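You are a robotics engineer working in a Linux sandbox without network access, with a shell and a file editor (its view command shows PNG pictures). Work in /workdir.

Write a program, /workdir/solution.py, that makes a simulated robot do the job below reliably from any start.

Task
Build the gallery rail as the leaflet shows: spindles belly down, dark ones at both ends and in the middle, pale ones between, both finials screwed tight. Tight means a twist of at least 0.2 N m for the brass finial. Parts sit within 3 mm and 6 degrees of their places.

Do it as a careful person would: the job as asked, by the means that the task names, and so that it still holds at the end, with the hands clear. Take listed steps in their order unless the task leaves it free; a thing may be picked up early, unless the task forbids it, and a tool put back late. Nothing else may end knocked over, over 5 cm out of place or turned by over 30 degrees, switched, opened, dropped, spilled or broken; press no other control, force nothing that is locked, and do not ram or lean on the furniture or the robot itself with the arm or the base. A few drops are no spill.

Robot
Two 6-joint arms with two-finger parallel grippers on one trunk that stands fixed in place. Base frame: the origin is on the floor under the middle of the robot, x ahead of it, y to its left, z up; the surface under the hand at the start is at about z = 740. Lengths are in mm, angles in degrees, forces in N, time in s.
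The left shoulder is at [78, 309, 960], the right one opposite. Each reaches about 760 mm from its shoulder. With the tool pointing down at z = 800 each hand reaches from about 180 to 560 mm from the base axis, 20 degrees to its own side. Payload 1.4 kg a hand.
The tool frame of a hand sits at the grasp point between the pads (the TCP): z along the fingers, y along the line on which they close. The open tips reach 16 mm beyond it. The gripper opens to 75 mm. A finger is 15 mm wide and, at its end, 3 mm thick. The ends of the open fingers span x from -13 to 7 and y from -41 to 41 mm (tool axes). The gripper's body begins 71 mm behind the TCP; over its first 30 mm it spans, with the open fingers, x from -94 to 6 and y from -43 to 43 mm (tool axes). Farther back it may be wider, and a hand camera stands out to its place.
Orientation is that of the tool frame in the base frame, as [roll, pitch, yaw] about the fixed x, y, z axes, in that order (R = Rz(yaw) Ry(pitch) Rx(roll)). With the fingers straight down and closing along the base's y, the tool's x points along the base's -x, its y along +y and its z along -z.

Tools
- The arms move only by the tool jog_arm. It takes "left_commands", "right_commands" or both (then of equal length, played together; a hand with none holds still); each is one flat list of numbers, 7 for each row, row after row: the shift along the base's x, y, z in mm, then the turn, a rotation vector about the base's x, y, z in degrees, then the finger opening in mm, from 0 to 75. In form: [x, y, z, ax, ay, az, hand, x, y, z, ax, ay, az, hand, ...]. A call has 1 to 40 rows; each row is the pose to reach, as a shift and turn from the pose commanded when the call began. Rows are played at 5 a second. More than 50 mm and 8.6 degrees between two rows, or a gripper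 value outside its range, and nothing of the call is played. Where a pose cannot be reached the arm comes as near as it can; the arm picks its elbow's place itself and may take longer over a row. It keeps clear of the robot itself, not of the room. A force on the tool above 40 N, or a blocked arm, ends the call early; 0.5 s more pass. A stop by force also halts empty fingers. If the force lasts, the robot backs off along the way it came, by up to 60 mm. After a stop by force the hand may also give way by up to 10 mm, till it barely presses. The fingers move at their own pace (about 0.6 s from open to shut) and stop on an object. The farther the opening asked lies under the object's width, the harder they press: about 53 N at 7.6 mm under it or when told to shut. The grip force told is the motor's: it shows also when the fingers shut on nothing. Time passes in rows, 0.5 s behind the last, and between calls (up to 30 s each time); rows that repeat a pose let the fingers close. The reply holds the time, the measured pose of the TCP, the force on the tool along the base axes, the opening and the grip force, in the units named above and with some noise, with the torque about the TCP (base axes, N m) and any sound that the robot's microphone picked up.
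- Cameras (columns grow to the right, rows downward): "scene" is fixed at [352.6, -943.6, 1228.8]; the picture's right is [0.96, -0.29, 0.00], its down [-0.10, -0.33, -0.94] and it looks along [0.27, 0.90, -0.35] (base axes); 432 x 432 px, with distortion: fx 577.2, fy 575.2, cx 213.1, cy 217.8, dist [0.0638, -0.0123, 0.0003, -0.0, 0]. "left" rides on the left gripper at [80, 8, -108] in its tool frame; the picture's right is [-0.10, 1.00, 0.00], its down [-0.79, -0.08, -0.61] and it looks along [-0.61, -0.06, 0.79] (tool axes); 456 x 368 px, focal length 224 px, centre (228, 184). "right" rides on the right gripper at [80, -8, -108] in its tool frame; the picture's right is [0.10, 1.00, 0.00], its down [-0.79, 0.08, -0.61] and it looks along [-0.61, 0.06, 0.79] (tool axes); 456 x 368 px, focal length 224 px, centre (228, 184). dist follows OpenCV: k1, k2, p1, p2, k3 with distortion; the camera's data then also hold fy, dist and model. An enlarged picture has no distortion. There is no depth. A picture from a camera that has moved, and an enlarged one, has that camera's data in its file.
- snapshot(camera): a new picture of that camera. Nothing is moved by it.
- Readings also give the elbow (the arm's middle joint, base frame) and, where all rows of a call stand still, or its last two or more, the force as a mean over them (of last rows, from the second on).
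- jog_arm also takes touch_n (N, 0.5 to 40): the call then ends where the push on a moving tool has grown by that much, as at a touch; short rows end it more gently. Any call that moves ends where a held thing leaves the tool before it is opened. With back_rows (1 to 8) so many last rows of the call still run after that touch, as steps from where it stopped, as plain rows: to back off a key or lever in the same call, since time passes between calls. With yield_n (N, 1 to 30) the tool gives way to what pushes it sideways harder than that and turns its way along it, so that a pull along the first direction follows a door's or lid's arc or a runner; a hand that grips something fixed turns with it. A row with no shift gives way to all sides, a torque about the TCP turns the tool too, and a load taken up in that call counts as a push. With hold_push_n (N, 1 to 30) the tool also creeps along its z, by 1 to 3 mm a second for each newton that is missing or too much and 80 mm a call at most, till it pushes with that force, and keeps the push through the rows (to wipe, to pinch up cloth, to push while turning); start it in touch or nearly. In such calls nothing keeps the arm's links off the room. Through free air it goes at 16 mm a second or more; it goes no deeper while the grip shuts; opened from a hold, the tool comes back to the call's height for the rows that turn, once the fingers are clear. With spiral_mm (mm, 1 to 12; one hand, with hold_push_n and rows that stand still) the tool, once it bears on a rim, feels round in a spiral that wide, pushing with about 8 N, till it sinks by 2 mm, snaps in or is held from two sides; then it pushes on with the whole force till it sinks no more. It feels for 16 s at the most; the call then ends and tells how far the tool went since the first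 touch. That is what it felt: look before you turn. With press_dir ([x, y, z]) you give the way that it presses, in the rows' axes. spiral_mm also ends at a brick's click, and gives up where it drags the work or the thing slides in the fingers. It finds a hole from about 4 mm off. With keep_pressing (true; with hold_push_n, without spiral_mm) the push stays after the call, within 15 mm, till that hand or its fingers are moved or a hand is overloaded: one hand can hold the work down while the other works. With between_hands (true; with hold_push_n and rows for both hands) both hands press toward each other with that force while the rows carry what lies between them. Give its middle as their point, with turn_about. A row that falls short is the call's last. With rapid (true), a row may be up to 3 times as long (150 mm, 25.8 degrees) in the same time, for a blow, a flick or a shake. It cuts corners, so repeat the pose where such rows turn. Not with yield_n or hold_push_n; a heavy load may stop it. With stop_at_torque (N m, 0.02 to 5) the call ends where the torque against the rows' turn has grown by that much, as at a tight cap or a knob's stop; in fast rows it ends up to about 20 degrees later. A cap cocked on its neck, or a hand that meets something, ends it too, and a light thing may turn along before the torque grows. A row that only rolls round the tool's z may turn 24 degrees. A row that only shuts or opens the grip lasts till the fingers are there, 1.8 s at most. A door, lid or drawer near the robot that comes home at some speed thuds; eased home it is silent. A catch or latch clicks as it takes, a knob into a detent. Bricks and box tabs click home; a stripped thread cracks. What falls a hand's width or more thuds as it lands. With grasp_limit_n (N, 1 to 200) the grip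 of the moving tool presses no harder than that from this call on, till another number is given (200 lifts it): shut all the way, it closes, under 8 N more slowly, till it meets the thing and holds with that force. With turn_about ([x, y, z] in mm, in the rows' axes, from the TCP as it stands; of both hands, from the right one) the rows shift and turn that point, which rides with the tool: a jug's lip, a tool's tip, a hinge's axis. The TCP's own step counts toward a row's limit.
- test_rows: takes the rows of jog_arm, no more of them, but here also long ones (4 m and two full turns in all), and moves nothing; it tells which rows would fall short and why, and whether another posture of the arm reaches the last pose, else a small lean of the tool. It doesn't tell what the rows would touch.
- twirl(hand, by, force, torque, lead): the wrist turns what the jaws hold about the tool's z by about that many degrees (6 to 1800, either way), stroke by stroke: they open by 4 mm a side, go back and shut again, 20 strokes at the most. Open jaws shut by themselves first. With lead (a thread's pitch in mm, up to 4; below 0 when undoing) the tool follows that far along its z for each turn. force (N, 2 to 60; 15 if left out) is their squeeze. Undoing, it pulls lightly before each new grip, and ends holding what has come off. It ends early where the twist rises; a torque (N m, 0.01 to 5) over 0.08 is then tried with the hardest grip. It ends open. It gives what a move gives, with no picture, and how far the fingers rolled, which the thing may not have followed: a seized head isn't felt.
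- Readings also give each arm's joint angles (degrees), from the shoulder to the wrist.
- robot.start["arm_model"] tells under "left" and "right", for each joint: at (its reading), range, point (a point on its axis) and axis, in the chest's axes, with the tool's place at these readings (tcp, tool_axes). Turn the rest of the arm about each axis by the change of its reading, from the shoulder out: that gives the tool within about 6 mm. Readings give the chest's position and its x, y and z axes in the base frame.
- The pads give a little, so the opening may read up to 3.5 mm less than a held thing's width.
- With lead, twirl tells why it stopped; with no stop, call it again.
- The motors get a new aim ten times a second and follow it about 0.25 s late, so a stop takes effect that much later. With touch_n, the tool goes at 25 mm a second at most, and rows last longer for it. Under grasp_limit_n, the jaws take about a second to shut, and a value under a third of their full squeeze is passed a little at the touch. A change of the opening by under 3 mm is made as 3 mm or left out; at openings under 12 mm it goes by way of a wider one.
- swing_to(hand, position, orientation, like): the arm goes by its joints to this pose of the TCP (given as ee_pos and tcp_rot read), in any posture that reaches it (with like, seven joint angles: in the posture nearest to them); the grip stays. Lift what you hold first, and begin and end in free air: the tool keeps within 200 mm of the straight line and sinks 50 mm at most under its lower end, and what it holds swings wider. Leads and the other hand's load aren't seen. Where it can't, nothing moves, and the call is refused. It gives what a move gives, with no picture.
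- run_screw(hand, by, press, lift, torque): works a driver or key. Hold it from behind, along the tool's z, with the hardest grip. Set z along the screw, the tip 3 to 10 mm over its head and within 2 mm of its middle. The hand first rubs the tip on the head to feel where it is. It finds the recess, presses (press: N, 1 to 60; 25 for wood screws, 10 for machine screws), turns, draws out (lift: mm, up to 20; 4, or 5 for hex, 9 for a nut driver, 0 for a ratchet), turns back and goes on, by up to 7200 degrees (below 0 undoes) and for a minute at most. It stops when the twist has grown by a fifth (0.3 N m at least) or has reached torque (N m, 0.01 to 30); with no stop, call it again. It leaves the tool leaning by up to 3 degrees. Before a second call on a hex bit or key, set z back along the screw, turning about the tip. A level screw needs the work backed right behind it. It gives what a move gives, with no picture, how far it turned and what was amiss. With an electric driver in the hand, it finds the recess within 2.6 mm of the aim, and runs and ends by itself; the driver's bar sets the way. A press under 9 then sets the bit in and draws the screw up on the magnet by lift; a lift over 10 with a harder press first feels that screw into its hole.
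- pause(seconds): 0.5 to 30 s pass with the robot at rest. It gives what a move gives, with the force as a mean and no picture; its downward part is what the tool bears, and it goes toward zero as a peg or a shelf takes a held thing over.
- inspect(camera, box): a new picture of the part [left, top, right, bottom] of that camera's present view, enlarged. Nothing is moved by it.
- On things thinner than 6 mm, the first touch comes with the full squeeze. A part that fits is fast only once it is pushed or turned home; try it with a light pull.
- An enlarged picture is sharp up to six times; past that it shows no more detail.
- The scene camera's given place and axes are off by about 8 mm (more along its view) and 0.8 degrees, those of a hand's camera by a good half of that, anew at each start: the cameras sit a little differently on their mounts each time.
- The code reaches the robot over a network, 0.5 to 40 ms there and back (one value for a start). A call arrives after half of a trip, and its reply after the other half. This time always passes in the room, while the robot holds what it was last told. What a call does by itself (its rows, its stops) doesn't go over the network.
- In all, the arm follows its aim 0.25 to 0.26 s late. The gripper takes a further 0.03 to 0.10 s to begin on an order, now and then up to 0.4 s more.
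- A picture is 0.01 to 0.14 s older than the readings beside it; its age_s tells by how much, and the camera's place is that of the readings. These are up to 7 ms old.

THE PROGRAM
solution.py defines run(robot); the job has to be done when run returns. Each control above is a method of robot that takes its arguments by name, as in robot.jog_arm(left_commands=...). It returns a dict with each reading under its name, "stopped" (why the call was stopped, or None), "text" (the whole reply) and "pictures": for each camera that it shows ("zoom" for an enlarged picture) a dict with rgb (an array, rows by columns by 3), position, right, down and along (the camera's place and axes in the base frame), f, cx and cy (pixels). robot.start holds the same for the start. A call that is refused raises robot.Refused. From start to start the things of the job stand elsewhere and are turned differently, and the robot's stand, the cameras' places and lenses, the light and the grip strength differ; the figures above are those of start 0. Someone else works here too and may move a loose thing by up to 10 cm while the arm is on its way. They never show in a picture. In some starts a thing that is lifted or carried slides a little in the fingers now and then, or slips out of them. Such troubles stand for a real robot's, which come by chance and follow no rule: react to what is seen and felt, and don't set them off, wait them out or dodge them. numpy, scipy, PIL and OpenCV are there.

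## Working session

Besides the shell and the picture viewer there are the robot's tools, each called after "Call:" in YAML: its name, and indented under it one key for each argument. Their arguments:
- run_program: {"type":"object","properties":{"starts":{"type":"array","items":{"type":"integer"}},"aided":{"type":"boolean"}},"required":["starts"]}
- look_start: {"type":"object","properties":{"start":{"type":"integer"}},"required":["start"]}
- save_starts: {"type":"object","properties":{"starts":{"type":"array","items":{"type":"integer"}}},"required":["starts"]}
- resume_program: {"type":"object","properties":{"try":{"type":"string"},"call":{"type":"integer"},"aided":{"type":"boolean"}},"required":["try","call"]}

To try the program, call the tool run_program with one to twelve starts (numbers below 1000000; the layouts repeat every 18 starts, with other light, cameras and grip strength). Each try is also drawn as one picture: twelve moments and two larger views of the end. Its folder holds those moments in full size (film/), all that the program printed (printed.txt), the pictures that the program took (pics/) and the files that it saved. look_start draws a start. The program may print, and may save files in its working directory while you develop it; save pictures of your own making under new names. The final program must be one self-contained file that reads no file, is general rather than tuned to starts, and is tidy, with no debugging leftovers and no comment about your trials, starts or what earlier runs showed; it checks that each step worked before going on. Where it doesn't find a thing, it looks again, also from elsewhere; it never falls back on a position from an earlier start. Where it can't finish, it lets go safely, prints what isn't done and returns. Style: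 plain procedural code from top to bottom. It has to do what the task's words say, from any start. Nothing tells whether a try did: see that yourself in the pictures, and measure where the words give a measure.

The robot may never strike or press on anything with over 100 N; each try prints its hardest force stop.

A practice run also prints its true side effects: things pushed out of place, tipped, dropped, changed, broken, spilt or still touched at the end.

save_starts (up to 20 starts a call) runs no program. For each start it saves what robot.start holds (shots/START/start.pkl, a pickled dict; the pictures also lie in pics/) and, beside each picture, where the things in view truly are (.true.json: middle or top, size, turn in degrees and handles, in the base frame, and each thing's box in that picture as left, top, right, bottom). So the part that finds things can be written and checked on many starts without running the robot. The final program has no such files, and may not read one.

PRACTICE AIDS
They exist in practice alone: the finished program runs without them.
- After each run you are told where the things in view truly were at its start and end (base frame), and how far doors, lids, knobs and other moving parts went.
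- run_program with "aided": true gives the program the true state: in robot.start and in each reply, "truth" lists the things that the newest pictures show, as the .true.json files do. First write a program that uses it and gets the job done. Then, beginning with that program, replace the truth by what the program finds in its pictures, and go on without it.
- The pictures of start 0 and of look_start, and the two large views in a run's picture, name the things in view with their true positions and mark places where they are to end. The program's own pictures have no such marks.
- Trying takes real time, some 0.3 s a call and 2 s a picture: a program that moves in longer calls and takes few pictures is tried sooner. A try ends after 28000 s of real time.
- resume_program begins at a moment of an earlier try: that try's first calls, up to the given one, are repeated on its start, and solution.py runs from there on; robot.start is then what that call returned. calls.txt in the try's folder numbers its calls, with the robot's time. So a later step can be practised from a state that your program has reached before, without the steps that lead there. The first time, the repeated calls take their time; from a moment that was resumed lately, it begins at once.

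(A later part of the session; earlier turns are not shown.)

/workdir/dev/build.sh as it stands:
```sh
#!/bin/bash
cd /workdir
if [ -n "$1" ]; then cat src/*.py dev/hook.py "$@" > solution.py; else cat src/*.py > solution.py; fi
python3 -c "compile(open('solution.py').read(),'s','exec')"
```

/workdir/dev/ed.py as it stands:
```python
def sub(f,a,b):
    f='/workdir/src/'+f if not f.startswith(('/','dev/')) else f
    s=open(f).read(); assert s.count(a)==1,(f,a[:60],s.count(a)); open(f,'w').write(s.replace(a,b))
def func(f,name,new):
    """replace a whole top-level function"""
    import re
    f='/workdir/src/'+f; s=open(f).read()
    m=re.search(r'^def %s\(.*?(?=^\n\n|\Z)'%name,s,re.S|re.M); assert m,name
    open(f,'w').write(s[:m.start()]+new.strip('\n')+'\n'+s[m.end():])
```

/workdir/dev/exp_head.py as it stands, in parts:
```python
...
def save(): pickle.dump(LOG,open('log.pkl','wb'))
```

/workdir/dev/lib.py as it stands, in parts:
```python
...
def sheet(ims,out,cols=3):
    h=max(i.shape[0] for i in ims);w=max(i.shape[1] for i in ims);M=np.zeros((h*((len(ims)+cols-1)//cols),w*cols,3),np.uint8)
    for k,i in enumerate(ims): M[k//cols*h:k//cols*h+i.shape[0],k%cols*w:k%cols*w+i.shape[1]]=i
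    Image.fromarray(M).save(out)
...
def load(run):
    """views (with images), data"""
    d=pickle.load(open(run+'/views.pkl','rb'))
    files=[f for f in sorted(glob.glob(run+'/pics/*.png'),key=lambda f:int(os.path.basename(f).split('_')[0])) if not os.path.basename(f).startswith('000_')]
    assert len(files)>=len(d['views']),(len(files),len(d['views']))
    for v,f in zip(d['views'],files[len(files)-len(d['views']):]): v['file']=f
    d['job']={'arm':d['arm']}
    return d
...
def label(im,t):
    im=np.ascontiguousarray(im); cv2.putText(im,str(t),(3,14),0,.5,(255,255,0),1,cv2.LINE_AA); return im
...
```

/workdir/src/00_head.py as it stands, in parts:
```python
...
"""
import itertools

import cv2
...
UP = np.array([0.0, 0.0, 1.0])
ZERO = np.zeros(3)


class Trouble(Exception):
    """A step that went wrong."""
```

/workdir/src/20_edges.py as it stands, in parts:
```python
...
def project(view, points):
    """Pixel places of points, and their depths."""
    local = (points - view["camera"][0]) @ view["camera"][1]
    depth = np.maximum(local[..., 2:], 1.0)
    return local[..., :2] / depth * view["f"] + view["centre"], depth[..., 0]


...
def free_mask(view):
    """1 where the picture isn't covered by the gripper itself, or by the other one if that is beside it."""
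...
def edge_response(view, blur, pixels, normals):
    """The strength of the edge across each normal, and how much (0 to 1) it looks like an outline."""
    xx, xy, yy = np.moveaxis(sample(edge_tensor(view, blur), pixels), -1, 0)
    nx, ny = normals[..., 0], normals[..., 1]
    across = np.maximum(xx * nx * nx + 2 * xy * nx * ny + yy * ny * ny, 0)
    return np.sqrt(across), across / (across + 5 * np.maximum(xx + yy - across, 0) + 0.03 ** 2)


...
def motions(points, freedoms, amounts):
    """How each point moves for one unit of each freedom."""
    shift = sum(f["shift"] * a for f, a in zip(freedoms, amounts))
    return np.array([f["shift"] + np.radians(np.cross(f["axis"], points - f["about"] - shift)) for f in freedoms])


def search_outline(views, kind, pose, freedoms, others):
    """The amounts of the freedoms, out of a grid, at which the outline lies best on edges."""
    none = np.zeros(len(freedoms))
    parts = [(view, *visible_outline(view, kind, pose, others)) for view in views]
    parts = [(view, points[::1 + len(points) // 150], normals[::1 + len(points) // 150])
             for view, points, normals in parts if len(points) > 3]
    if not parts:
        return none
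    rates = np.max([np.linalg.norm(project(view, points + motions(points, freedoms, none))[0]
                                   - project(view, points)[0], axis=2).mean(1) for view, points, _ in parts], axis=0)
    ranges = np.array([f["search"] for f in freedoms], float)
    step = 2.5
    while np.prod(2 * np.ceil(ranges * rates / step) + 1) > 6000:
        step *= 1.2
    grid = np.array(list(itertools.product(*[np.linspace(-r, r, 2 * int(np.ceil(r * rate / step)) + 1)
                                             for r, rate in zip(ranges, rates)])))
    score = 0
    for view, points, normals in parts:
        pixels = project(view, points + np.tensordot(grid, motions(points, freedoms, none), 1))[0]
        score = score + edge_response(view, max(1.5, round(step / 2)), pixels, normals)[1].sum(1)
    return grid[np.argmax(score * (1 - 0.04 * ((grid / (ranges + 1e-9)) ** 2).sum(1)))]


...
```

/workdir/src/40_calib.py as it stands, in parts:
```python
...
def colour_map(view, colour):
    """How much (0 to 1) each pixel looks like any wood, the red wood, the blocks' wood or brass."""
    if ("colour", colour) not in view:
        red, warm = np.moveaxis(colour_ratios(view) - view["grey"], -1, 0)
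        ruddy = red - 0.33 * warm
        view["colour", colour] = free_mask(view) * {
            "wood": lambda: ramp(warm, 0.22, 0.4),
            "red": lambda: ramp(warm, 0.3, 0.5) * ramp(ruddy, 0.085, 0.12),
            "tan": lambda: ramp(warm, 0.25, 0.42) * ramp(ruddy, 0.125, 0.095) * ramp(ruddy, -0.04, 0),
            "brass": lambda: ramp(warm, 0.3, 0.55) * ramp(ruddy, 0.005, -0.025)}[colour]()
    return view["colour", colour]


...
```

```bash
cd /workdir; cat src/75_top.py src/80_screw.py; sed -n 84,128p src/20_edges.py
```

```text
# ---------------------------------------------------------------- the top rail

def end_grip(job, hand, poses):
    """The best pose, in the top rail's frame, for a tool that holds it across near one end through some poses."""
    balls, options = cloud(solids(job, job["top"])), []
    for along, pitch in itertools.product(range(150, 200, 10), range(0, 41, 5)):
        grip = np.array([SIDE[hand] * along, 0, 0.0]), tool_rotation(90 + SIDE[hand] * 90, pitch)
        grip = shifted(grip, (3 - finger_points(grip, 0)[:, 2].min()) * UP)
        tools = [compose(pose, grip) for pose in poses]
        view = dict(job["arm"][hand], camera=compose(grip, true_mount(job["arm"][hand])))
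        row = project(view, np.array([SIDE[hand] * (ROD_AT + 14), 0, -45]))[0][1]
        cost = sum(pose_cost(job, hand, tool, shifted(tool, 45 * UP), opening_for("top"), balls) for tool in tools)
        options.append((cost + max(0, 16 - row) + row / 30, grip))
    cost, grip = min(options, key=lambda option: option[0])
    if cost == np.inf:
        raise Trouble("the top rail can't be gripped where it is")
    return grip


def carry_top(job, pose, step):
    travel(job, {hand: compose(pose, inverse(held)) for hand, (_, held) in job["load"].items()}, step)


def take_top(job, goal):
    """Grips the top rail with both hands, so as to suit a goal, and lifts it over the gallery's height."""
    top = job["top"]
    job["opening"].update(dict.fromkeys(HANDS, opening_for("top")))
    grips = {hand: end_grip(job, hand, [top["pose"], goal]) for hand in HANDS}
    fly(job, {hand: approach(compose(top["pose"], grips[hand])) for hand in HANDS})
    locate_rail(job, top, 22)
    travel(job, {hand: shifted(compose(top["pose"], grips[hand]), 22 * UP) for hand in HANDS}, 15)
    seen = locate_rail(job, top, 4)
    creep(job, {hand: (ZERO, placed(seen[hand], grips[hand][0])) for hand in HANDS}, 1, 1.2)
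    set_fingers(job, dict.fromkeys(HANDS, 0))
    if any(abs(gap(job, hand) + 2 - BOARD["top"][1]) > 4 for hand in HANDS):
        raise Trouble("the top rail was missed")
    job["load"].update({hand: ("top", compose(inverse(here(job, hand)), seen[hand])) for hand in HANDS})
    job["carried"] = top
    if top["seat"]:
        ease_up(job, HANDS, top["seat"][4] + 3)
        top["pose"] = goal
    top.update(seen=False, on=None, seat=None)
    carry_top(job, shifted(top["pose"], (CLEAR + 8 - TABLE) * UP), 12)


def lay_top(job):
    """Lays the carried top rail back on the table."""
    top = job["top"]
    travel(job, {hand: shifted(here(job, hand), max(0, CLEAR + 20 - here(job, hand)[0][2]) * UP) for hand in job["load"]}, 8)
    for height in (CLEAR - TABLE, 15):
        carry_top(job, shifted(top["pose"], height * UP), 10)
    creep(job, {hand: (ZERO, compose(top["pose"], inverse(held))[0]) for hand, (_, held) in job["load"].items()}, 1, 5, 15)
    top["seen"] = True
    let_go(job, dict.fromkeys(HANDS, opening_for("top")))


def take_off_top(job):
    """Takes the top rail off again and lays it in front of the gallery."""
    take_top(job, compose(job["bottom"]["pose"], standing([0, RAILS_APART, 0])))
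    lay_top(job)


def check_gallery(job):
    """Looks with both hands whether all posts and spindles still stand in their seats."""
    middle = job["bottom"]["pose"][0] * [0, 1, 0]
    fly(job, {hand: shifted(lookout(hand, GALLERY_LOOKOUT), middle) for hand in HANDS})
    views = [view for hand in HANDS for view in look_wide(job, hand)]
    find_gallery(job, views)
    if not job["bottom"]["seen"] or lose_missing(job, views):
        raise Trouble("the gallery isn't as it was built")


def sight_end(job, hand):
    """Looks at the held rail's end and at the rod beside it. Gives the aim that brings the rail's hole onto the rod."""
    hole, rod = SIDE[hand] * ROD_AT * np.eye(3)[0], at_end(job, "rod", SIDE[hand])["pose"]
    rail = compose(here(job, hand), job["load"][hand][1])
    view = look_at(job, hand, np.array([placed(rail, hole), placed(rail, 0.8 * hole), along_axis(rod, 75)]), 24)
    lengthwise, across, _ = rail[1].T
    freedoms = [slide(lengthwise, 8, 14), slide(across, 3, 3), slide(UP, 1), swivel(across, view["tool"][0], 0.5),
                swivel(UP, view["tool"][0], 0.5)]
    rail, share, _ = fit_outline([view], "top", rail, freedoms)
    if share < GOOD_FIT:
        raise Trouble(f"the top rail in the {hand} hand can't be made out")
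    job["load"][hand] = "top", compose(inverse(view["tool"]), rail)
    rod, share, _ = fit_outline([view], "stem", rod, [slide(way, 6, 8) for way in np.eye(3)[:2]], [("top", rail)])
    if share < GOOD_FIT:
        raise Trouble("the rods aren't where they were")
    return placed(job["load"][hand][1], hole), along_axis(rod, length_of("rod"))


def fit_top(job):
    """Sets the top rail on the rods and the spindles, and presses it home."""
    seat, = open_seats(job, "top")
    pose, depth = seat_pose(job, seat), seat[4]
    take_top(job, pose)
    for _ in range(4):
        carry_top(job, shifted(pose, (depth + 16) * UP + 45 * pose[1][:, 1]), 10)
        aims = {hand: sight_end(job, hand) for hand in HANDS}
        carry_top(job, shifted(pose, (depth + 14) * UP), 8)
        home = {hand: (point, place - depth * UP) for hand, (point, place) in aims.items()}
        if creep(job, aims, -6, 0.6) and creep(job, home, 1.5, 5, 3):
            nudge(job, dict.fromkeys(HANDS, -10 * UP))
            job["top"].update(pose=pose, seen=True, on=job["bottom"], seat=seat)
            return let_go(job, dict.fromkeys(HANDS, opening_for("top")))
        ease_up(job, HANDS, depth)
    raise Trouble("the top rail doesn't go on")


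# ---------------------------------------------------------------- screwing the finials down

def yaw_of(tool):
    return heading(np.cross(tool[1][:, 1], UP))


def stroke_ends(job, hand, finial, centre):
    """The yaws, from and to, of the least awkward clockwise stroke about an upright line."""
    balls, yaws = cloud(solids(job, finial)), np.arange(165, -166, -15)
    tools = [(centre, tool_rotation(yaw, 0)) for yaw in yaws]
    costs = np.array([pose_cost(job, hand, tool, approach(tool), opening_for("finial"), balls) for tool in tools])
    for steps in (11, 9, 7, 5):
        sums = [costs[first:first + steps + 1].sum() for first in range(len(yaws) - steps)]
        if min(sums) < np.inf:
            return yaws[np.argmin(sums)], yaws[np.argmin(sums) + steps]
    raise Trouble("there is no room to turn a finial")


def roll(job, hand, centre, yaw, step, **options):
    """Turns an upright tool about its point to a yaw, by some degrees a row. Tells why it was stopped."""
    start = yaw + wrap(yaw_of(here(job, hand)) - yaw + 90 * np.sign(step)) - 90 * np.sign(step)
    yaws = np.r_[np.arange(start, yaw, step), yaw, yaw]
    return play(job, {hand: [motor_pose(job, hand, (centre, tool_rotation(each, 0))) for each in yaws]}, **options)


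def centre_on(job, hand, centre):
    for _ in range(4):
        misses = misses_of(job, {hand: (ZERO, centre)})
        if np.linalg.norm(misses[hand][:2]) < 1:
            return
        steer(job, misses, {hand: 0})


def hold_gallery(job, hand):
    """Grips the top rail near one end, so that the gallery can't swing round."""
    top = job["top"]
    grip = end_grip(job, hand, [top["pose"]])
    job["opening"][hand] = opening_for("top")
    fly(job, {hand: above(shifted(compose(top["pose"], grip), 35 * UP))})
    creep(job, {hand: (ZERO, placed(look_at_rail(job, hand, top, 14), grip[0]))}, 2, 1)
    set_fingers(job, {hand: 0})
    if abs(gap(job, hand) + 2 - BOARD["top"][1]) > 4:
        raise Trouble("the top rail was missed")


def twist_of(job, hand):
    """The torque against a clockwise turn, beyond what is read while a finial runs free."""
    return job["reading"][hand + "_ft_torque"][2] - min(0.12, np.median(job["idle"][hand]))


def tighten(job, hand, centre, last, twists):
    """Turns on in small steps, to a last yaw at most, and adds each step's twist to a list. Tells whether it got tight."""
    for yaw in np.arange(yaw_of(here(job, hand)) - 5, last, -5):
        if play(job, {hand: [motor_pose(job, hand, (centre, tool_rotation(yaw, 0)))] * 2}):
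            raise Trouble("the turning of a finial was stopped")
        twists.append(twist_of(job, hand))
        # Single readings are rough, so it takes a run of high ones, or many that are high enough.
        if np.sum(twists[-5:]) / 5 > TWIST or np.sum(np.greater(twists, LEAST_TWIST)) > 26:
            return True
    return False


def screw_down(job, finial):
    """Screws a finial home stroke by stroke, the last ones slowly, while the other hand holds the gallery."""
    hand, opening = "left" if finial["seat"][2] > 0 else "right", opening_for("finial")
    centre = seat_pose(job, finial["seat"])[0] + (GRIP_AT["finial"] - 3) * UP
    first, last = stroke_ends(job, hand, finial, centre)
    park(job, [hand])
    hold_gallery(job, OTHER[hand])
    job["opening"][hand] = opening
    fly(job, {hand: (centre + 32 * UP, tool_rotation(first, 0))})
    centre[:2] = on_board("top", look_at_rail(job, hand, job["top"], 14), finial["seat"][2])[:2]
    creep(job, {hand: (ZERO, centre)}, 2, 1)
    snug, twists = finial["turns"] > FINIAL_TURNS, []
    while finial["turns"] < FINIAL_TURNS + 3:
        centre_on(job, hand, centre)
        set_fingers(job, {hand: 0})
        if abs(gap(job, hand) + 2 - 2 * GRIP_RADIUS["finial"]) > 4:
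            finial.update(seen=False, seat=None)
            raise Trouble("a finial was missed")
        before = here(job, hand)
        if snug:
            finial["tight"] = tighten(job, hand, centre - UP, last, twists)
        else:
            stopped = roll(job, hand, centre - 2 * UP, last, -7.5, stop_at_torque=0.15)
            snug = bool(stopped) or twist_of(job, hand) > 0.12
            job["idle"][hand] += [job["reading"][hand + "_ft_torque"][2]] * (not snug)
        after = here(job, hand)
        finial["turns"] += abs(wrap(yaw_of(before) - yaw_of(after) - 90) + 90) / 360
        finial["pose"] = shifted(seat_pose(job, finial["seat"]), -min(finial["turns"], FINIAL_TURNS) * UP)
        if finial["tight"]:
            return let_go(job, {hand: opening, OTHER[hand]: opening_for("top")})
        if not snug:
            # The finial's axis lies about midway between the tool's places before and after half a turn.
            centre[:2] = (before[0] + after[0])[:2] / 2
        relax(job, [hand])
        set_fingers(job, {hand: opening})
        roll(job, hand, centre, first, 7.5)
    raise Trouble("a finial doesn't get tight")


    tangents = unit(np.c_[out * cos - around * sin, out * sin + around * cos, up])
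    seen = ~hidden_by_turned(kind, points, eye, -0.12)
    return points[seen], tangents[seen]


def hidden_by_turned(kind, points, eye, grow):
    """Whether a turned part, grown by some mm, lies between points and the eye (in the part's frame)."""
    heights, radii = np.array(PROFILE[kind], float).T
    rays = unit(eye - points)
    nearest = np.clip(-(points[:, :2] * rays[:, :2]).sum(1) / ((rays[:, :2] ** 2).sum(1) + 1e-9), 0, 300)
    steps = np.maximum(nearest[:, None] + np.arange(-30, 40, 1.5), 0.7)
    path = points[:, None] + steps[..., None] * rays[:, None]
    radius = np.interp(path[..., 2], heights + 1e-6 * np.arange(len(heights)), radii + grow, -1, -1)
    return (np.hypot(path[..., 0], path[..., 1]) < radius).any(1)


def board_outline(kind, eye, raised):
    """Points and tangents of a board's top edges, its upright corners, the rims of its holes and, if raised, its lower edges."""
    length, width, height = BOARD[kind]
    corners = np.array([[1, 1, 0], [-1, 1, 0], [-1, -1, 0], [1, -1, 0]]) * [length / 2, width / 2, 0]
    lines, facing = [], []
    for a, b in zip(corners, np.roll(corners, -1, 0)):
        facing.append((eye - a) @ unit(a + b) > 0)
        lines += [(a + height * UP, b + height * UP)] * bool(facing[-1] or eye[2] > height + 15)
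        lines += [(a, b)] * bool(facing[-1] and raised)
    lines += [(a, a + height * UP) for i, a in enumerate(corners) if facing[i] != facing[i - 1]]
    points, tangents = [], []
    for a, b in lines:
        size = np.linalg.norm(b - a)
        count = int(size / (4 if size > 100 else 2 if size > 20 else 1))
        points.append(a + np.outer((np.arange(count) + 0.5) / count, b - a))
        tangents.append(np.tile(unit(b - a), (count, 1)))
    angle = np.linspace(0, 2 * np.pi, 20, endpoint=False)
    for place, radius in HOLES[kind]:
        if unit(eye - [place, 0, height])[2] > 0.2:
            points.append(np.c_[place + radius * np.cos(angle), radius * np.sin(angle), np.full(20, height)])
            tangents.append(np.c_[-np.sin(angle), np.cos(angle), np.zeros(20)])
    return np.vstack(points), np.vstack(tangents)


def fingertip_outline(side):
    """Points and tangents along the end of a fully open finger, in the tool's frame."""
    corners = np.array([[5, 44.1, -6], [5, 40.3, 15.5], [5, 38.0, 15.5], [5, 36.6, 10]]) * [1, side, 1]
    lines = [(a, b, (np.arange(n) + 1) / (n + 1)) for a, b, n in zip(corners, corners[1:], (24, 7, 6))]
    return (np.vstack([a + np.outer(t, b - a) for a, b, t in lines]),
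```

```bash
cd /workdir; cat dev/sv.py; cat dev/sv2.py; cat dev/gal.py; ls runs/057_start92 | head -30; python3 -c "
from PIL import Image
print(Image.open('runs/058_start6313/pics/104_zoom.png').size)"; ls runs/058_start6313/pics/*.png | wc -l
```

```text
exec(open('dev/lib.py').read())
import re,multiprocessing as mp
cv2.setNumThreads(1)
def cases():
    for run in sorted(glob.glob('runs/0[45]*')+glob.glob('runs/03[56]*')):
        if not os.path.exists(run+'/views.pkl') or not os.path.exists(run+'/out.txt'): continue
        cks=re.findall(r'c(\d+) v(\d+)\] CHECKPOINT (\w+)',open(run+'/out.txt').read())
        k=0
        for a,b in zip(cks,cks[1:]):
            if b[2]=='round' and k<2 and os.path.exists(run+'/ck_%s.pkl'%a[0]): k+=1; yield run,a[0],int(b[1]),b[0]
OUT=[]
_fr=fit_resting; _ws=wood_share
def fit_resting(views,kind,colour,pose,known,search,turning=0):
    r=_fr(views,kind,colour,pose,known,search,turning); c=sys._getframe(1).f_code.co_name
    if c=='find_gallery': OUT.append('\n    %s %s -> %s %.1f fit %.2f'%(kind,pose[0].round(0),r[0][0].round(1),heading(r[0][1][:,0]),r[1]))
    if c in('<listcomp>','lose_missing'): OUT.append(' %.2f'%r[1])
    return r
def wood_share(v,p):
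    r=_ws(v,p); OUT.append(' wood %.2f '%r); return r
def one(c):
    run,ck,last,after=c; OUT.clear()
    try:
        d=load(run); job=pickle.load(open(run+'/ck_%s.pkl'%ck,'rb')); d['job']=job
        for t in job['things']: t.setdefault('tight',False)
        views=[get(d,n) for n in range(last-28,last)]
        t=time.time(); find_gallery(job,views); OUT.append('\n   => %s %s %.1fs  seats:'%(job['bottom']['pose'][0].round(1),job['bottom']['seen'],time.time()-t)); lose_missing(job,views)
        return '%s %s %.1fs'%(run,ck,time.time()-t)+''.join(OUT)
    except Exception as e: return '%s %r'%(run,e)
if __name__=='__main__':
    with mp.Pool(6) as p:
        for r in p.imap(one,list(cases())): print(r)
exec(open('dev/sv.py').read().split("if __name__")[0])
for c in cases():
    if c[0].endswith('035_start42') and c[1]=='895':
        run,ck,last,_=c; d=load(run); job=pickle.load(open(run+'/ck_%s.pkl'%ck,'rb')); d['job']=job
        views=[get(d,n) for n in range(last-28,last)]
        find_gallery(job,views); print(things_text(job)); used=set()
        for t in job['things']:
            if t['kind'] in('post','spindle'):
                b=best_views(views,t['kind'],t['pose'],solids(job,t),4); used|={v['n'] for v in b}
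                print(t['kind'],[(v['n'],round(fit_resting([v],t['kind'],t['colour'],t['pose'],solids(job,t),3)[1],2)) for v in b])
        sheet([label(draw(get(d,n),[s for s in solids(job) if s[0] in PROFILE],1),n) for n in sorted(used)][:6],'out/f.png',3)
# the gallery as the program saw it after the top rail went on
exec(open('dev/lib.py').read())
ims=[]
for r in sys.argv[1:]:
    run=glob.glob('runs/%s*'%r)[0]
    fs=sorted(glob.glob(run+'/pics/*zoom.json'),key=lambda f:int(os.path.basename(f).split('_')[0]))
    vs=[]
    for f in fs:
        j=json.load(open(f)); j=j.get('camera',j) if isinstance(j.get('camera'),dict) else j
        vs.append((f,j))
    wide=[k for k,(f,j) in enumerate(vs) if 440<j['f']<460 and abs(j['position'][2]-1025)<22 and abs(j['position'][0]-205)<35 and k>60]
    quads=[k for k in wide if all(k+i in wide for i in range(4)) and vs[k][1]['position'][1]>vs[k+2][1]['position'][1]+200]
    k=quads[-1]; im=[np.array(Image.open(vs[k+i][0][:-4]+'png').convert('RGB')) for i in range(4)]
    pair=[np.hstack(im[:2])[::-1,::-1],np.hstack(im[2:])[::-1,::-1]]
    ims.append(label(cv2.resize(np.hstack([p[:260] for p in pair]),None,fx=.5,fy=.5,interpolation=cv2.INTER_AREA),r))
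sheet(ims,'out/gal.png',2)
calls.txt
ck_1011.pkl
ck_1083.pkl
ck_114.pkl
ck_1226.pkl
ck_1296.pkl
ck_1370.pkl
ck_1530.pkl
ck_178.pkl
ck_252.pkl
ck_311.pkl
ck_360.pkl
ck_414.pkl
ck_475.pkl
ck_543.pkl
ck_604.pkl
ck_656.pkl
ck_717.pkl
ck_776.pkl
ck_848.pkl
ck_91.pkl
ck_944.pkl
film
film.png
out.txt
pics
printed.txt
solution.py
views.pkl
(456, 368)
63
```

View /workdir/out/gal.png

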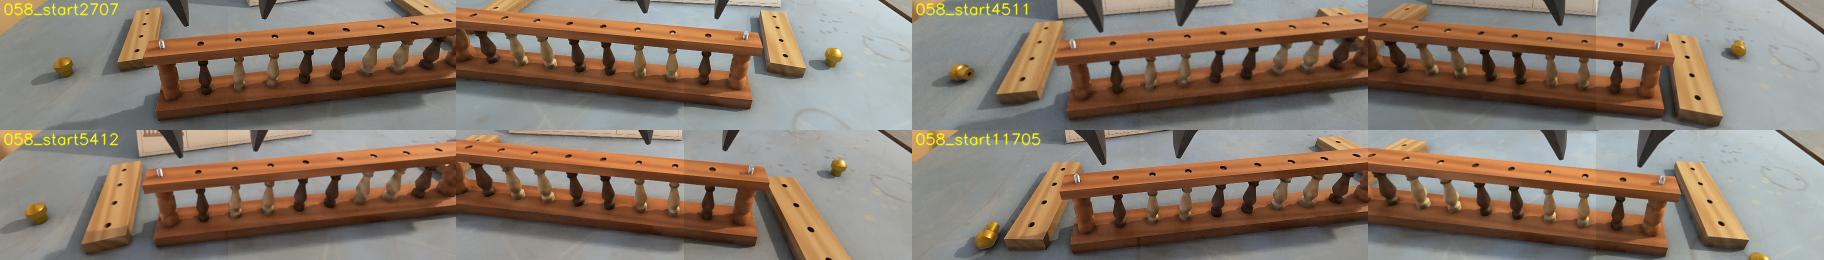

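```bash
cd /workdir; cat dev/ed.py; grep -n 'free_mask\|"free"\|colour_map\|edge_tensor' src/*.py | cut -c1-190; python3 - <<'E'
import numpy as np,time,cv2
print(np.__version__,cv2.__version__)
a=(np.random.rand(368,456,3).astype(np.float32)**8).astype(np.float16)
t=time.time()
for _ in range(100): b=a.astype(np.float32)
print((time.time()-t)*10,'ms')
E
cat runs/058_start2707/printed.txt runs/058_start11705/printed.txt; grep -v 'jog_arm$\|inspect$' runs/058_start2707/calls.txt | head; cat dev/stress.py
```

```text
def sub(f,a,b):
    f='/workdir/src/'+f if not f.startswith(('/','dev/')) else f
    s=open(f).read(); assert s.count(a)==1,(f,a[:60],s.count(a)); open(f,'w').write(s.replace(a,b))
def func(f,name,new):
    """replace a whole top-level function"""
    import re
    f='/workdir/src/'+f; s=open(f).read()
    m=re.search(r'^def %s\(.*?(?=^\n\n|\Z)'%name,s,re.S|re.M); assert m,name
    open(f,'w').write(s[:m.start()]+new.strip('\n')+'\n'+s[m.end():])
src/20_edges.py:29:def free_mask(view):
src/20_edges.py:31:    if "free" not in view:
src/20_edges.py:42:        view["free"] = cv2.erode(mask, np.ones((grow, grow), np.uint8), borderValue=0).astype(np.float32)
src/20_edges.py:43:    return view["free"]
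src/20_edges.py:46:def edge_tensor(view, blur):
src/20_edges.py:58:    xx, xy, yy = np.moveaxis(sample(edge_tensor(view, blur), pixels), -1, 0)
src/20_edges.py:155:    seen = (depth > 20) & ((sample(free_mask(view), pixels) > 0.9) | (kind in (-1, 1)))
src/40_calib.py:13:    table = (free_mask(view)[rows, columns] > 0) & (np.abs(ground[:, :2] - [460, 0]) < [230, 560]).all(1)
src/40_calib.py:22:def colour_map(view, colour):
src/40_calib.py:27:        view["colour", colour] = free_mask(view) * {
src/40_calib.py:40:    wood, spots = colour_map(view, "wood"), []
src/40_calib.py:71:    seen = sum(sample(free_mask(view), p) for view, p in zip(views, pixels))
src/40_calib.py:72:    return sum(sample(colour_map(view, colour), p) for view, p in zip(views, pixels)) / np.maximum(seen, 0.5), seen > 0.5
src/50_find.py:106:    return free_mask(view) * (1 - silhouette(view, known, 2.5))
src/50_find.py:116:        both = cv2.remap(np.dstack([colour_map(view, colour) * mask, mask]), pixels.astype(np.float32), None, cv2.INTER_LINEAR)
src/50_find.py:185:        seen = (sample(free_mask(view), pixels) > 0.9) & (depth > 40)
src/50_find.py:232:    weight = free_mask(view) * (1 - front) * np.maximum(inside, around * (1 - silhouette(view, doubtful, 2)))
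src/50_find.py:233:    found = colour_map(view, colour)
src/50_find.py:279:    masks = [silhouette(view, parts, -1.5) * free_mask(view) for view in views]
src/50_find.py:280:    return sum((mask * colour_map(view, "wood")).sum() for mask, view in zip(masks, views)) / (np.sum(masks) + 1)
src/70_skills.py:248:                view["free"] = free_mask(view) * (1 - silhouette(view, [(kind, compose(view["tool"], held))], 4))
src/70_skills.py:347:            del view["free"]
2.3.5 4.12.0
3.1514835357666016 ms
Looking again: a post slipped out of the left hand.
The gallery rail is built, and both finials are tight.
Looking again: a spindle slipped out of the left hand.
Looking again: the left hand missed a spindle.
Looking again: a spindle slipped out of the left hand.
The gallery rail is built, and both finials are tight.
# deliberate drops of wooden parts, and a skipped spindle
ST={'n':0,'fits':0}
_b2=begin
def begin(robot):
    rng=ST['rng']=np.random.default_rng(int(np.abs(robot.start['left_ee_pos']).sum()*10))
    ST['drops']={int(rng.integers(0,2)),*map(int,rng.choice(np.arange(2,10),2,replace=False))}; ST['skip']=rng.random()<0.6; log('PLAN',ST['drops'],ST['skip'])
    return _b2(robot)
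_set_in=set_in
def set_in(job,hand,goal,seat):
    k=10-len(open_seats(job,'post'))-len(open_seats(job,'spindle')); rng=ST['rng']
    if seat[0]!='finial' and k in ST['drops']:
        ST['drops'].discard(k)
        a,b=here(job,hand)[0],goal[0]; place=a+rng.uniform(0,1)*(b-a)+rng.normal(0,25,3); place[2]=800
        pose=over_all(job,hand,(place,here(job,hand)[1])); log('DROP at',seat[0],pose[0]); fly(job,{hand:pose})
        set_fingers(job,{hand:50}); set_fingers(job,{hand:0}); check_loads(job)
    return _set_in(job,hand,goal,seat)
_fp=fit_part; _cg=check_gallery
def fit_part(job,kind):
    if kind=='spindle' and ST['skip'] is not False and ST['skip']!='done' and len(open_seats(job,kind))==1 and not job['carried']:
        thing,seat=next_part(job,kind); thing.update(pose=seat_pose(job,seat),seen=True,on=job['bottom'],seat=seat); ST['skip']='done'; ST['blind']=True; log('SKIPPED'); return
    return _fp(job,kind)
def check_gallery(job):
    if ST.pop('blind',0): return
    return _cg(job)
_so=screw_down
def screw_down(job,f): log('END OF TEST'); f['tight']=True
```

```bash
cd /workdir; cat > /tmp/e.py <<'E'
exec(open('dev/ed.py').read())
sub('00_head.py','import itertools\n','import collections\nimport itertools\n')
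sub('00_head.py','ZERO = np.zeros(3)\n','ZERO = np.zeros(3)\n# The edge images that were made last; they are too large to keep one for every view.\nRECENT_EDGES = collections.deque(maxlen=12)\n')
func('20_edges.py','edge_tensor','''
def edge_tensor(view, blur):
    """Products of the colour gradients (xx, xy, yy), weighing hue more than shade."""
    for rgb, size, tensor in RECENT_EDGES:
        if rgb is view["rgb"] and size == blur:
            return tensor
    sharp, soft = (cv2.GaussianBlur(view["rgb"].astype(np.float32), (0, 0), size) for size in (blur, blur + 3))
    mix = np.array([[1.6, 2, 1 / 3], [0, -2, 1 / 3], [-1.6, 0, 1 / 3]], np.float32)
    dx, dy = (cv2.transform(cv2.Scharr(sharp, -1, *way, scale=(blur + 0.5) / 32) / (soft + 20), mix.T) for way in ((1, 0), (0, 1)))
    tensor = cv2.merge([cv2.transform(a * b, np.ones((1, 3))) for a, b in ((dx, dx), (dx, dy), (dy, dy))])
    RECENT_EDGES.append((view["rgb"], blur, tensor))
    return tensor
''')
sub('20_edges.py','borderValue=0).astype(np.float32)\n    return view["free"]','borderValue=0)\n    return view["free"].astype(np.float32)')
sub('20_edges.py','''        pixels = project(view, points + np.tensordot(grid, motions(points, freedoms, none), 1))[0]
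        score = score + edge_response(view, max(1.5, round(step / 2)), pixels, normals)[1].sum(1)
''','''        ways = motions(points, freedoms, none)
        batches = (project(view, points + np.tensordot(grid[i:i + 500], ways, 1))[0] for i in range(0, len(grid), 500))
        score = score + np.hstack([edge_response(view, max(1.5, round(step / 2)), pixels, normals)[1].sum(1) for pixels in batches])
''')
sub('40_calib.py','''        view["colour", colour] = free_mask(view) * {''','''        likeness = {''')
sub('40_calib.py','''[colour]()
    return view["colour", colour]''','''[colour]()
        view["colour", colour] = (255 * free_mask(view) * likeness).round().astype(np.uint8)
    return view["colour", colour] / np.float32(255)''')
E
python3 /tmp/e.py; python3 dev/mem.py runs/057_start92
```

```text
import (84, 84)
48 loaded (118, 118)
fit_arms (151, 154) 3.042526751
survey (245, 245) 11.682971833
{'rgb': 24.164351999999994, 'free': 8.054784, ('colour', 'wood'): 8.054784, ('colour', 'red'): 8.054784, ('colour', 'tan'): 8.054784, ('colour', 'brass'): 8.054784}
  bottom red (array([542.7, -83.5, 740. ]), 'up', 91) 
  top red (array([441.1, -80.1, 740. ]), 'up', 87) 
  block tan (array([ 492.2, -397.3,  740. ]), 'up', 172) 
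  block tan (array([518.4, 233. , 740. ]), 'up', 2) 
  spindle red (array([540.3, 233.8, 750. ]), 'up', 0) 
  spindle red (array([452.4, 230.5, 750. ]), 'up', 0) 
  spindle red (array([ 470.5, -394.3,  750. ]), 'up', 0) 
  spindle red (array([ 557.6, -406.6,  750. ]), 'up', 0) 
  spindle tan (array([584.3, 235.5, 750. ]), 'up', 0) 
  spindle tan (array([496.4, 232.2, 750. ]), 'up', 0) 
  spindle tan (array([ 426.9, -388.1,  750. ]), 'up', 0) 
  spindle tan (array([ 514. , -400.4,  750. ]), 'up', 0) 
  post red (array([623.3,  84.8, 740. ]), 'up', 0) 
  post red (array([ 737.6, -357.9,  740. ]), 'up', 0) 
  finial brass (array([363.6, 244.8, 740. ]), 'up', 0) 
  finial brass (array([ 350.6, -442.2,  752.5]), 'LYING 72', 72) 
  rod None (array([540.3, 131.5, 760. ]), 'up', 91)  done
  rod None (array([ 545. , -298.5,  760. ]), 'up', 91)  done
```

```bash
cd /workdir; cat > dev/rounds.py <<'E'
# the wide views of each look round in a clean run
exec(open('dev/lib.py').read())
run=glob.glob('runs/%s*'%sys.argv[1])[0]
fs=sorted(glob.glob(run+'/pics/*zoom.json'),key=lambda f:int(os.path.basename(f).split('_')[0]))
vs=[(f,json.load(open(f))) for f in fs]
wide=[440<j['f']<460 for f,j in vs]
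k=63;rounds=[]
while k<len(vs):
    if all(wide[k:k+28]) and k+28<=len(vs): rounds.append(k); k+=28
    else: k+=1
print([vs[k][0] for k in rounds])
ims=[]
for k in rounds:
    for i in map(int,sys.argv[2].split(',')):
        im=np.hstack([np.array(Image.open(vs[k+2*i+a][0][:-4]+'png').convert('RGB')) for a in (0,1)])[::-1,::-1]
        ims.append(label(cv2.resize(im,None,fx=.66,fy=.66,interpolation=cv2.INTER_AREA),'%d.%d'%(k,i)))
sheet(ims,sys.argv[3],3)
E
python3 dev/rounds.py 058_start2707 0,3,4 out/a.png; python3 dev/rounds.py 058_start11705 0,3,4 out/b.png; python3 -c "
from PIL import Image;import numpy as np
Image.fromarray(np.vstack([np.array(Image.open('out/%s.png'%x)) for x in 'ab'])).save('out/f.png')"
```

```text
['runs/058_start2707/pics/219_zoom.json']
['runs/058_start11705/pics/526_zoom.json', 'runs/058_start11705/pics/642_zoom.json', 'runs/058_start11705/pics/712_zoom.json']
```

View /workdir/out/f.png

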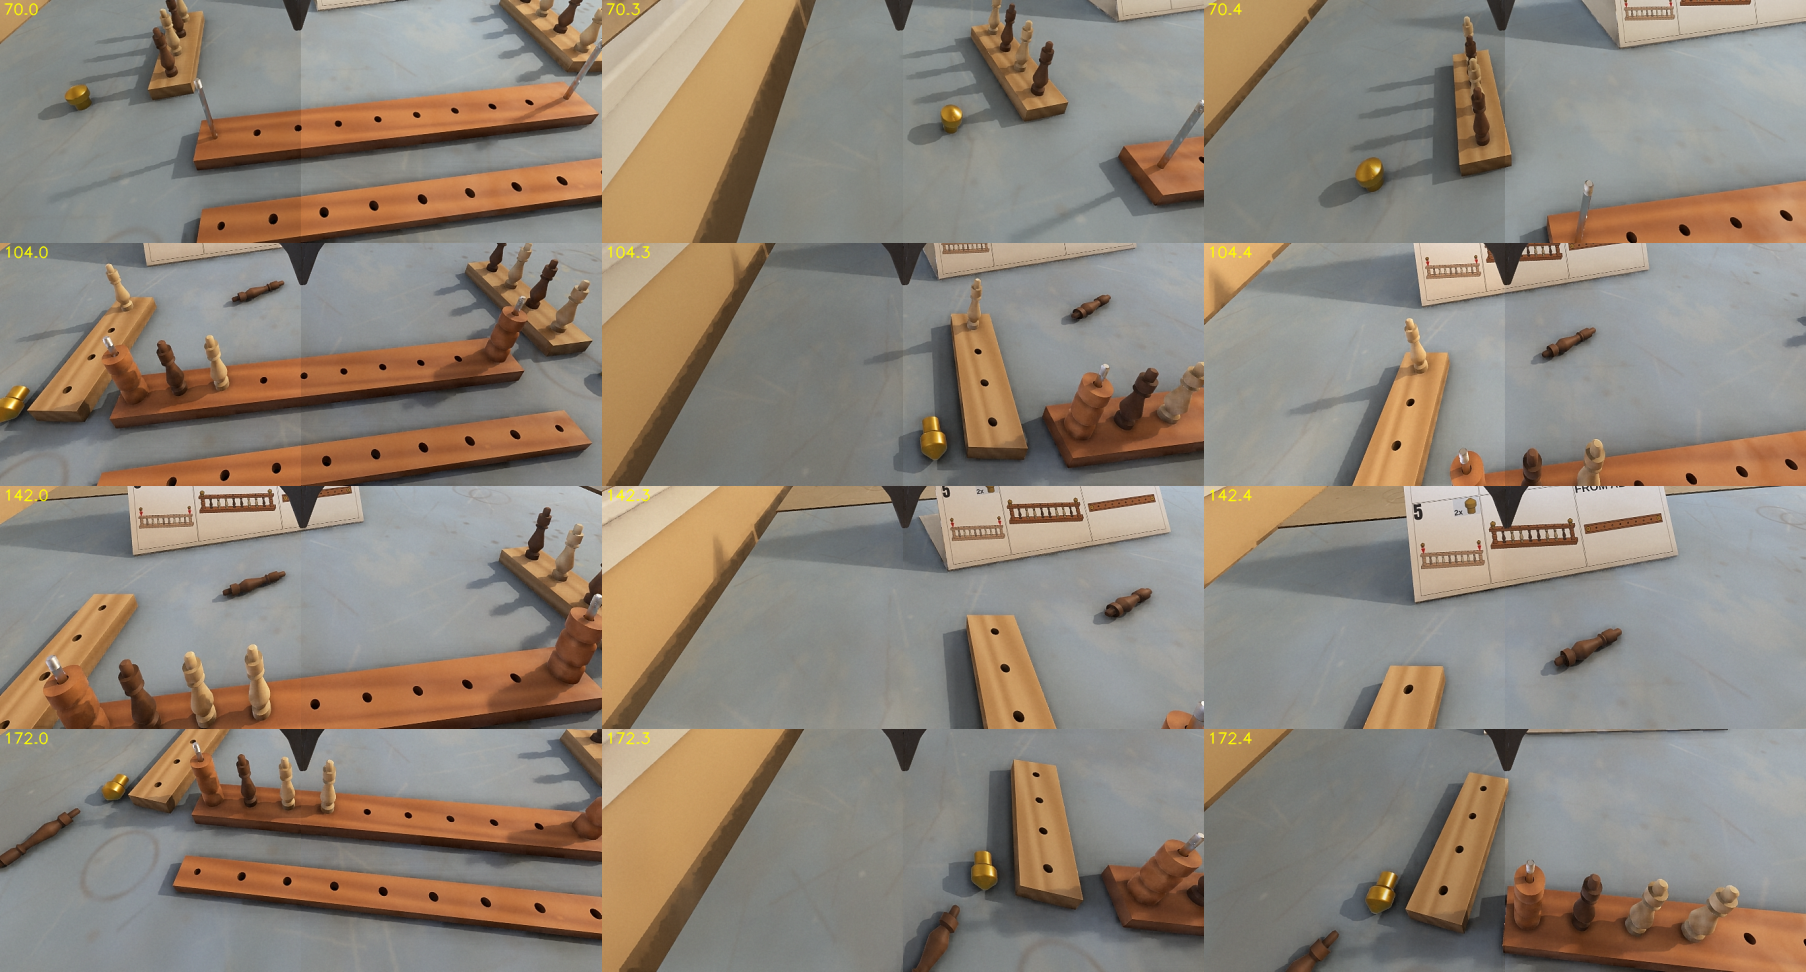

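```bash
cd /workdir; cp -r src src_bak_059; dev/build.sh; md5sum solution.py; python3 -c "import solution; print('ok')"; python3 -m pyflakes solution.py 2>/dev/null; awk 'length>135' solution.py | wc -l; rm -rf __pycache__; df -h . | tail -1
```

```text
9c4ab4c2ab61a0caaf149661160e645c  solution.py
ok
0
/dev/vda        252G  8.3G   73G  11% /
```

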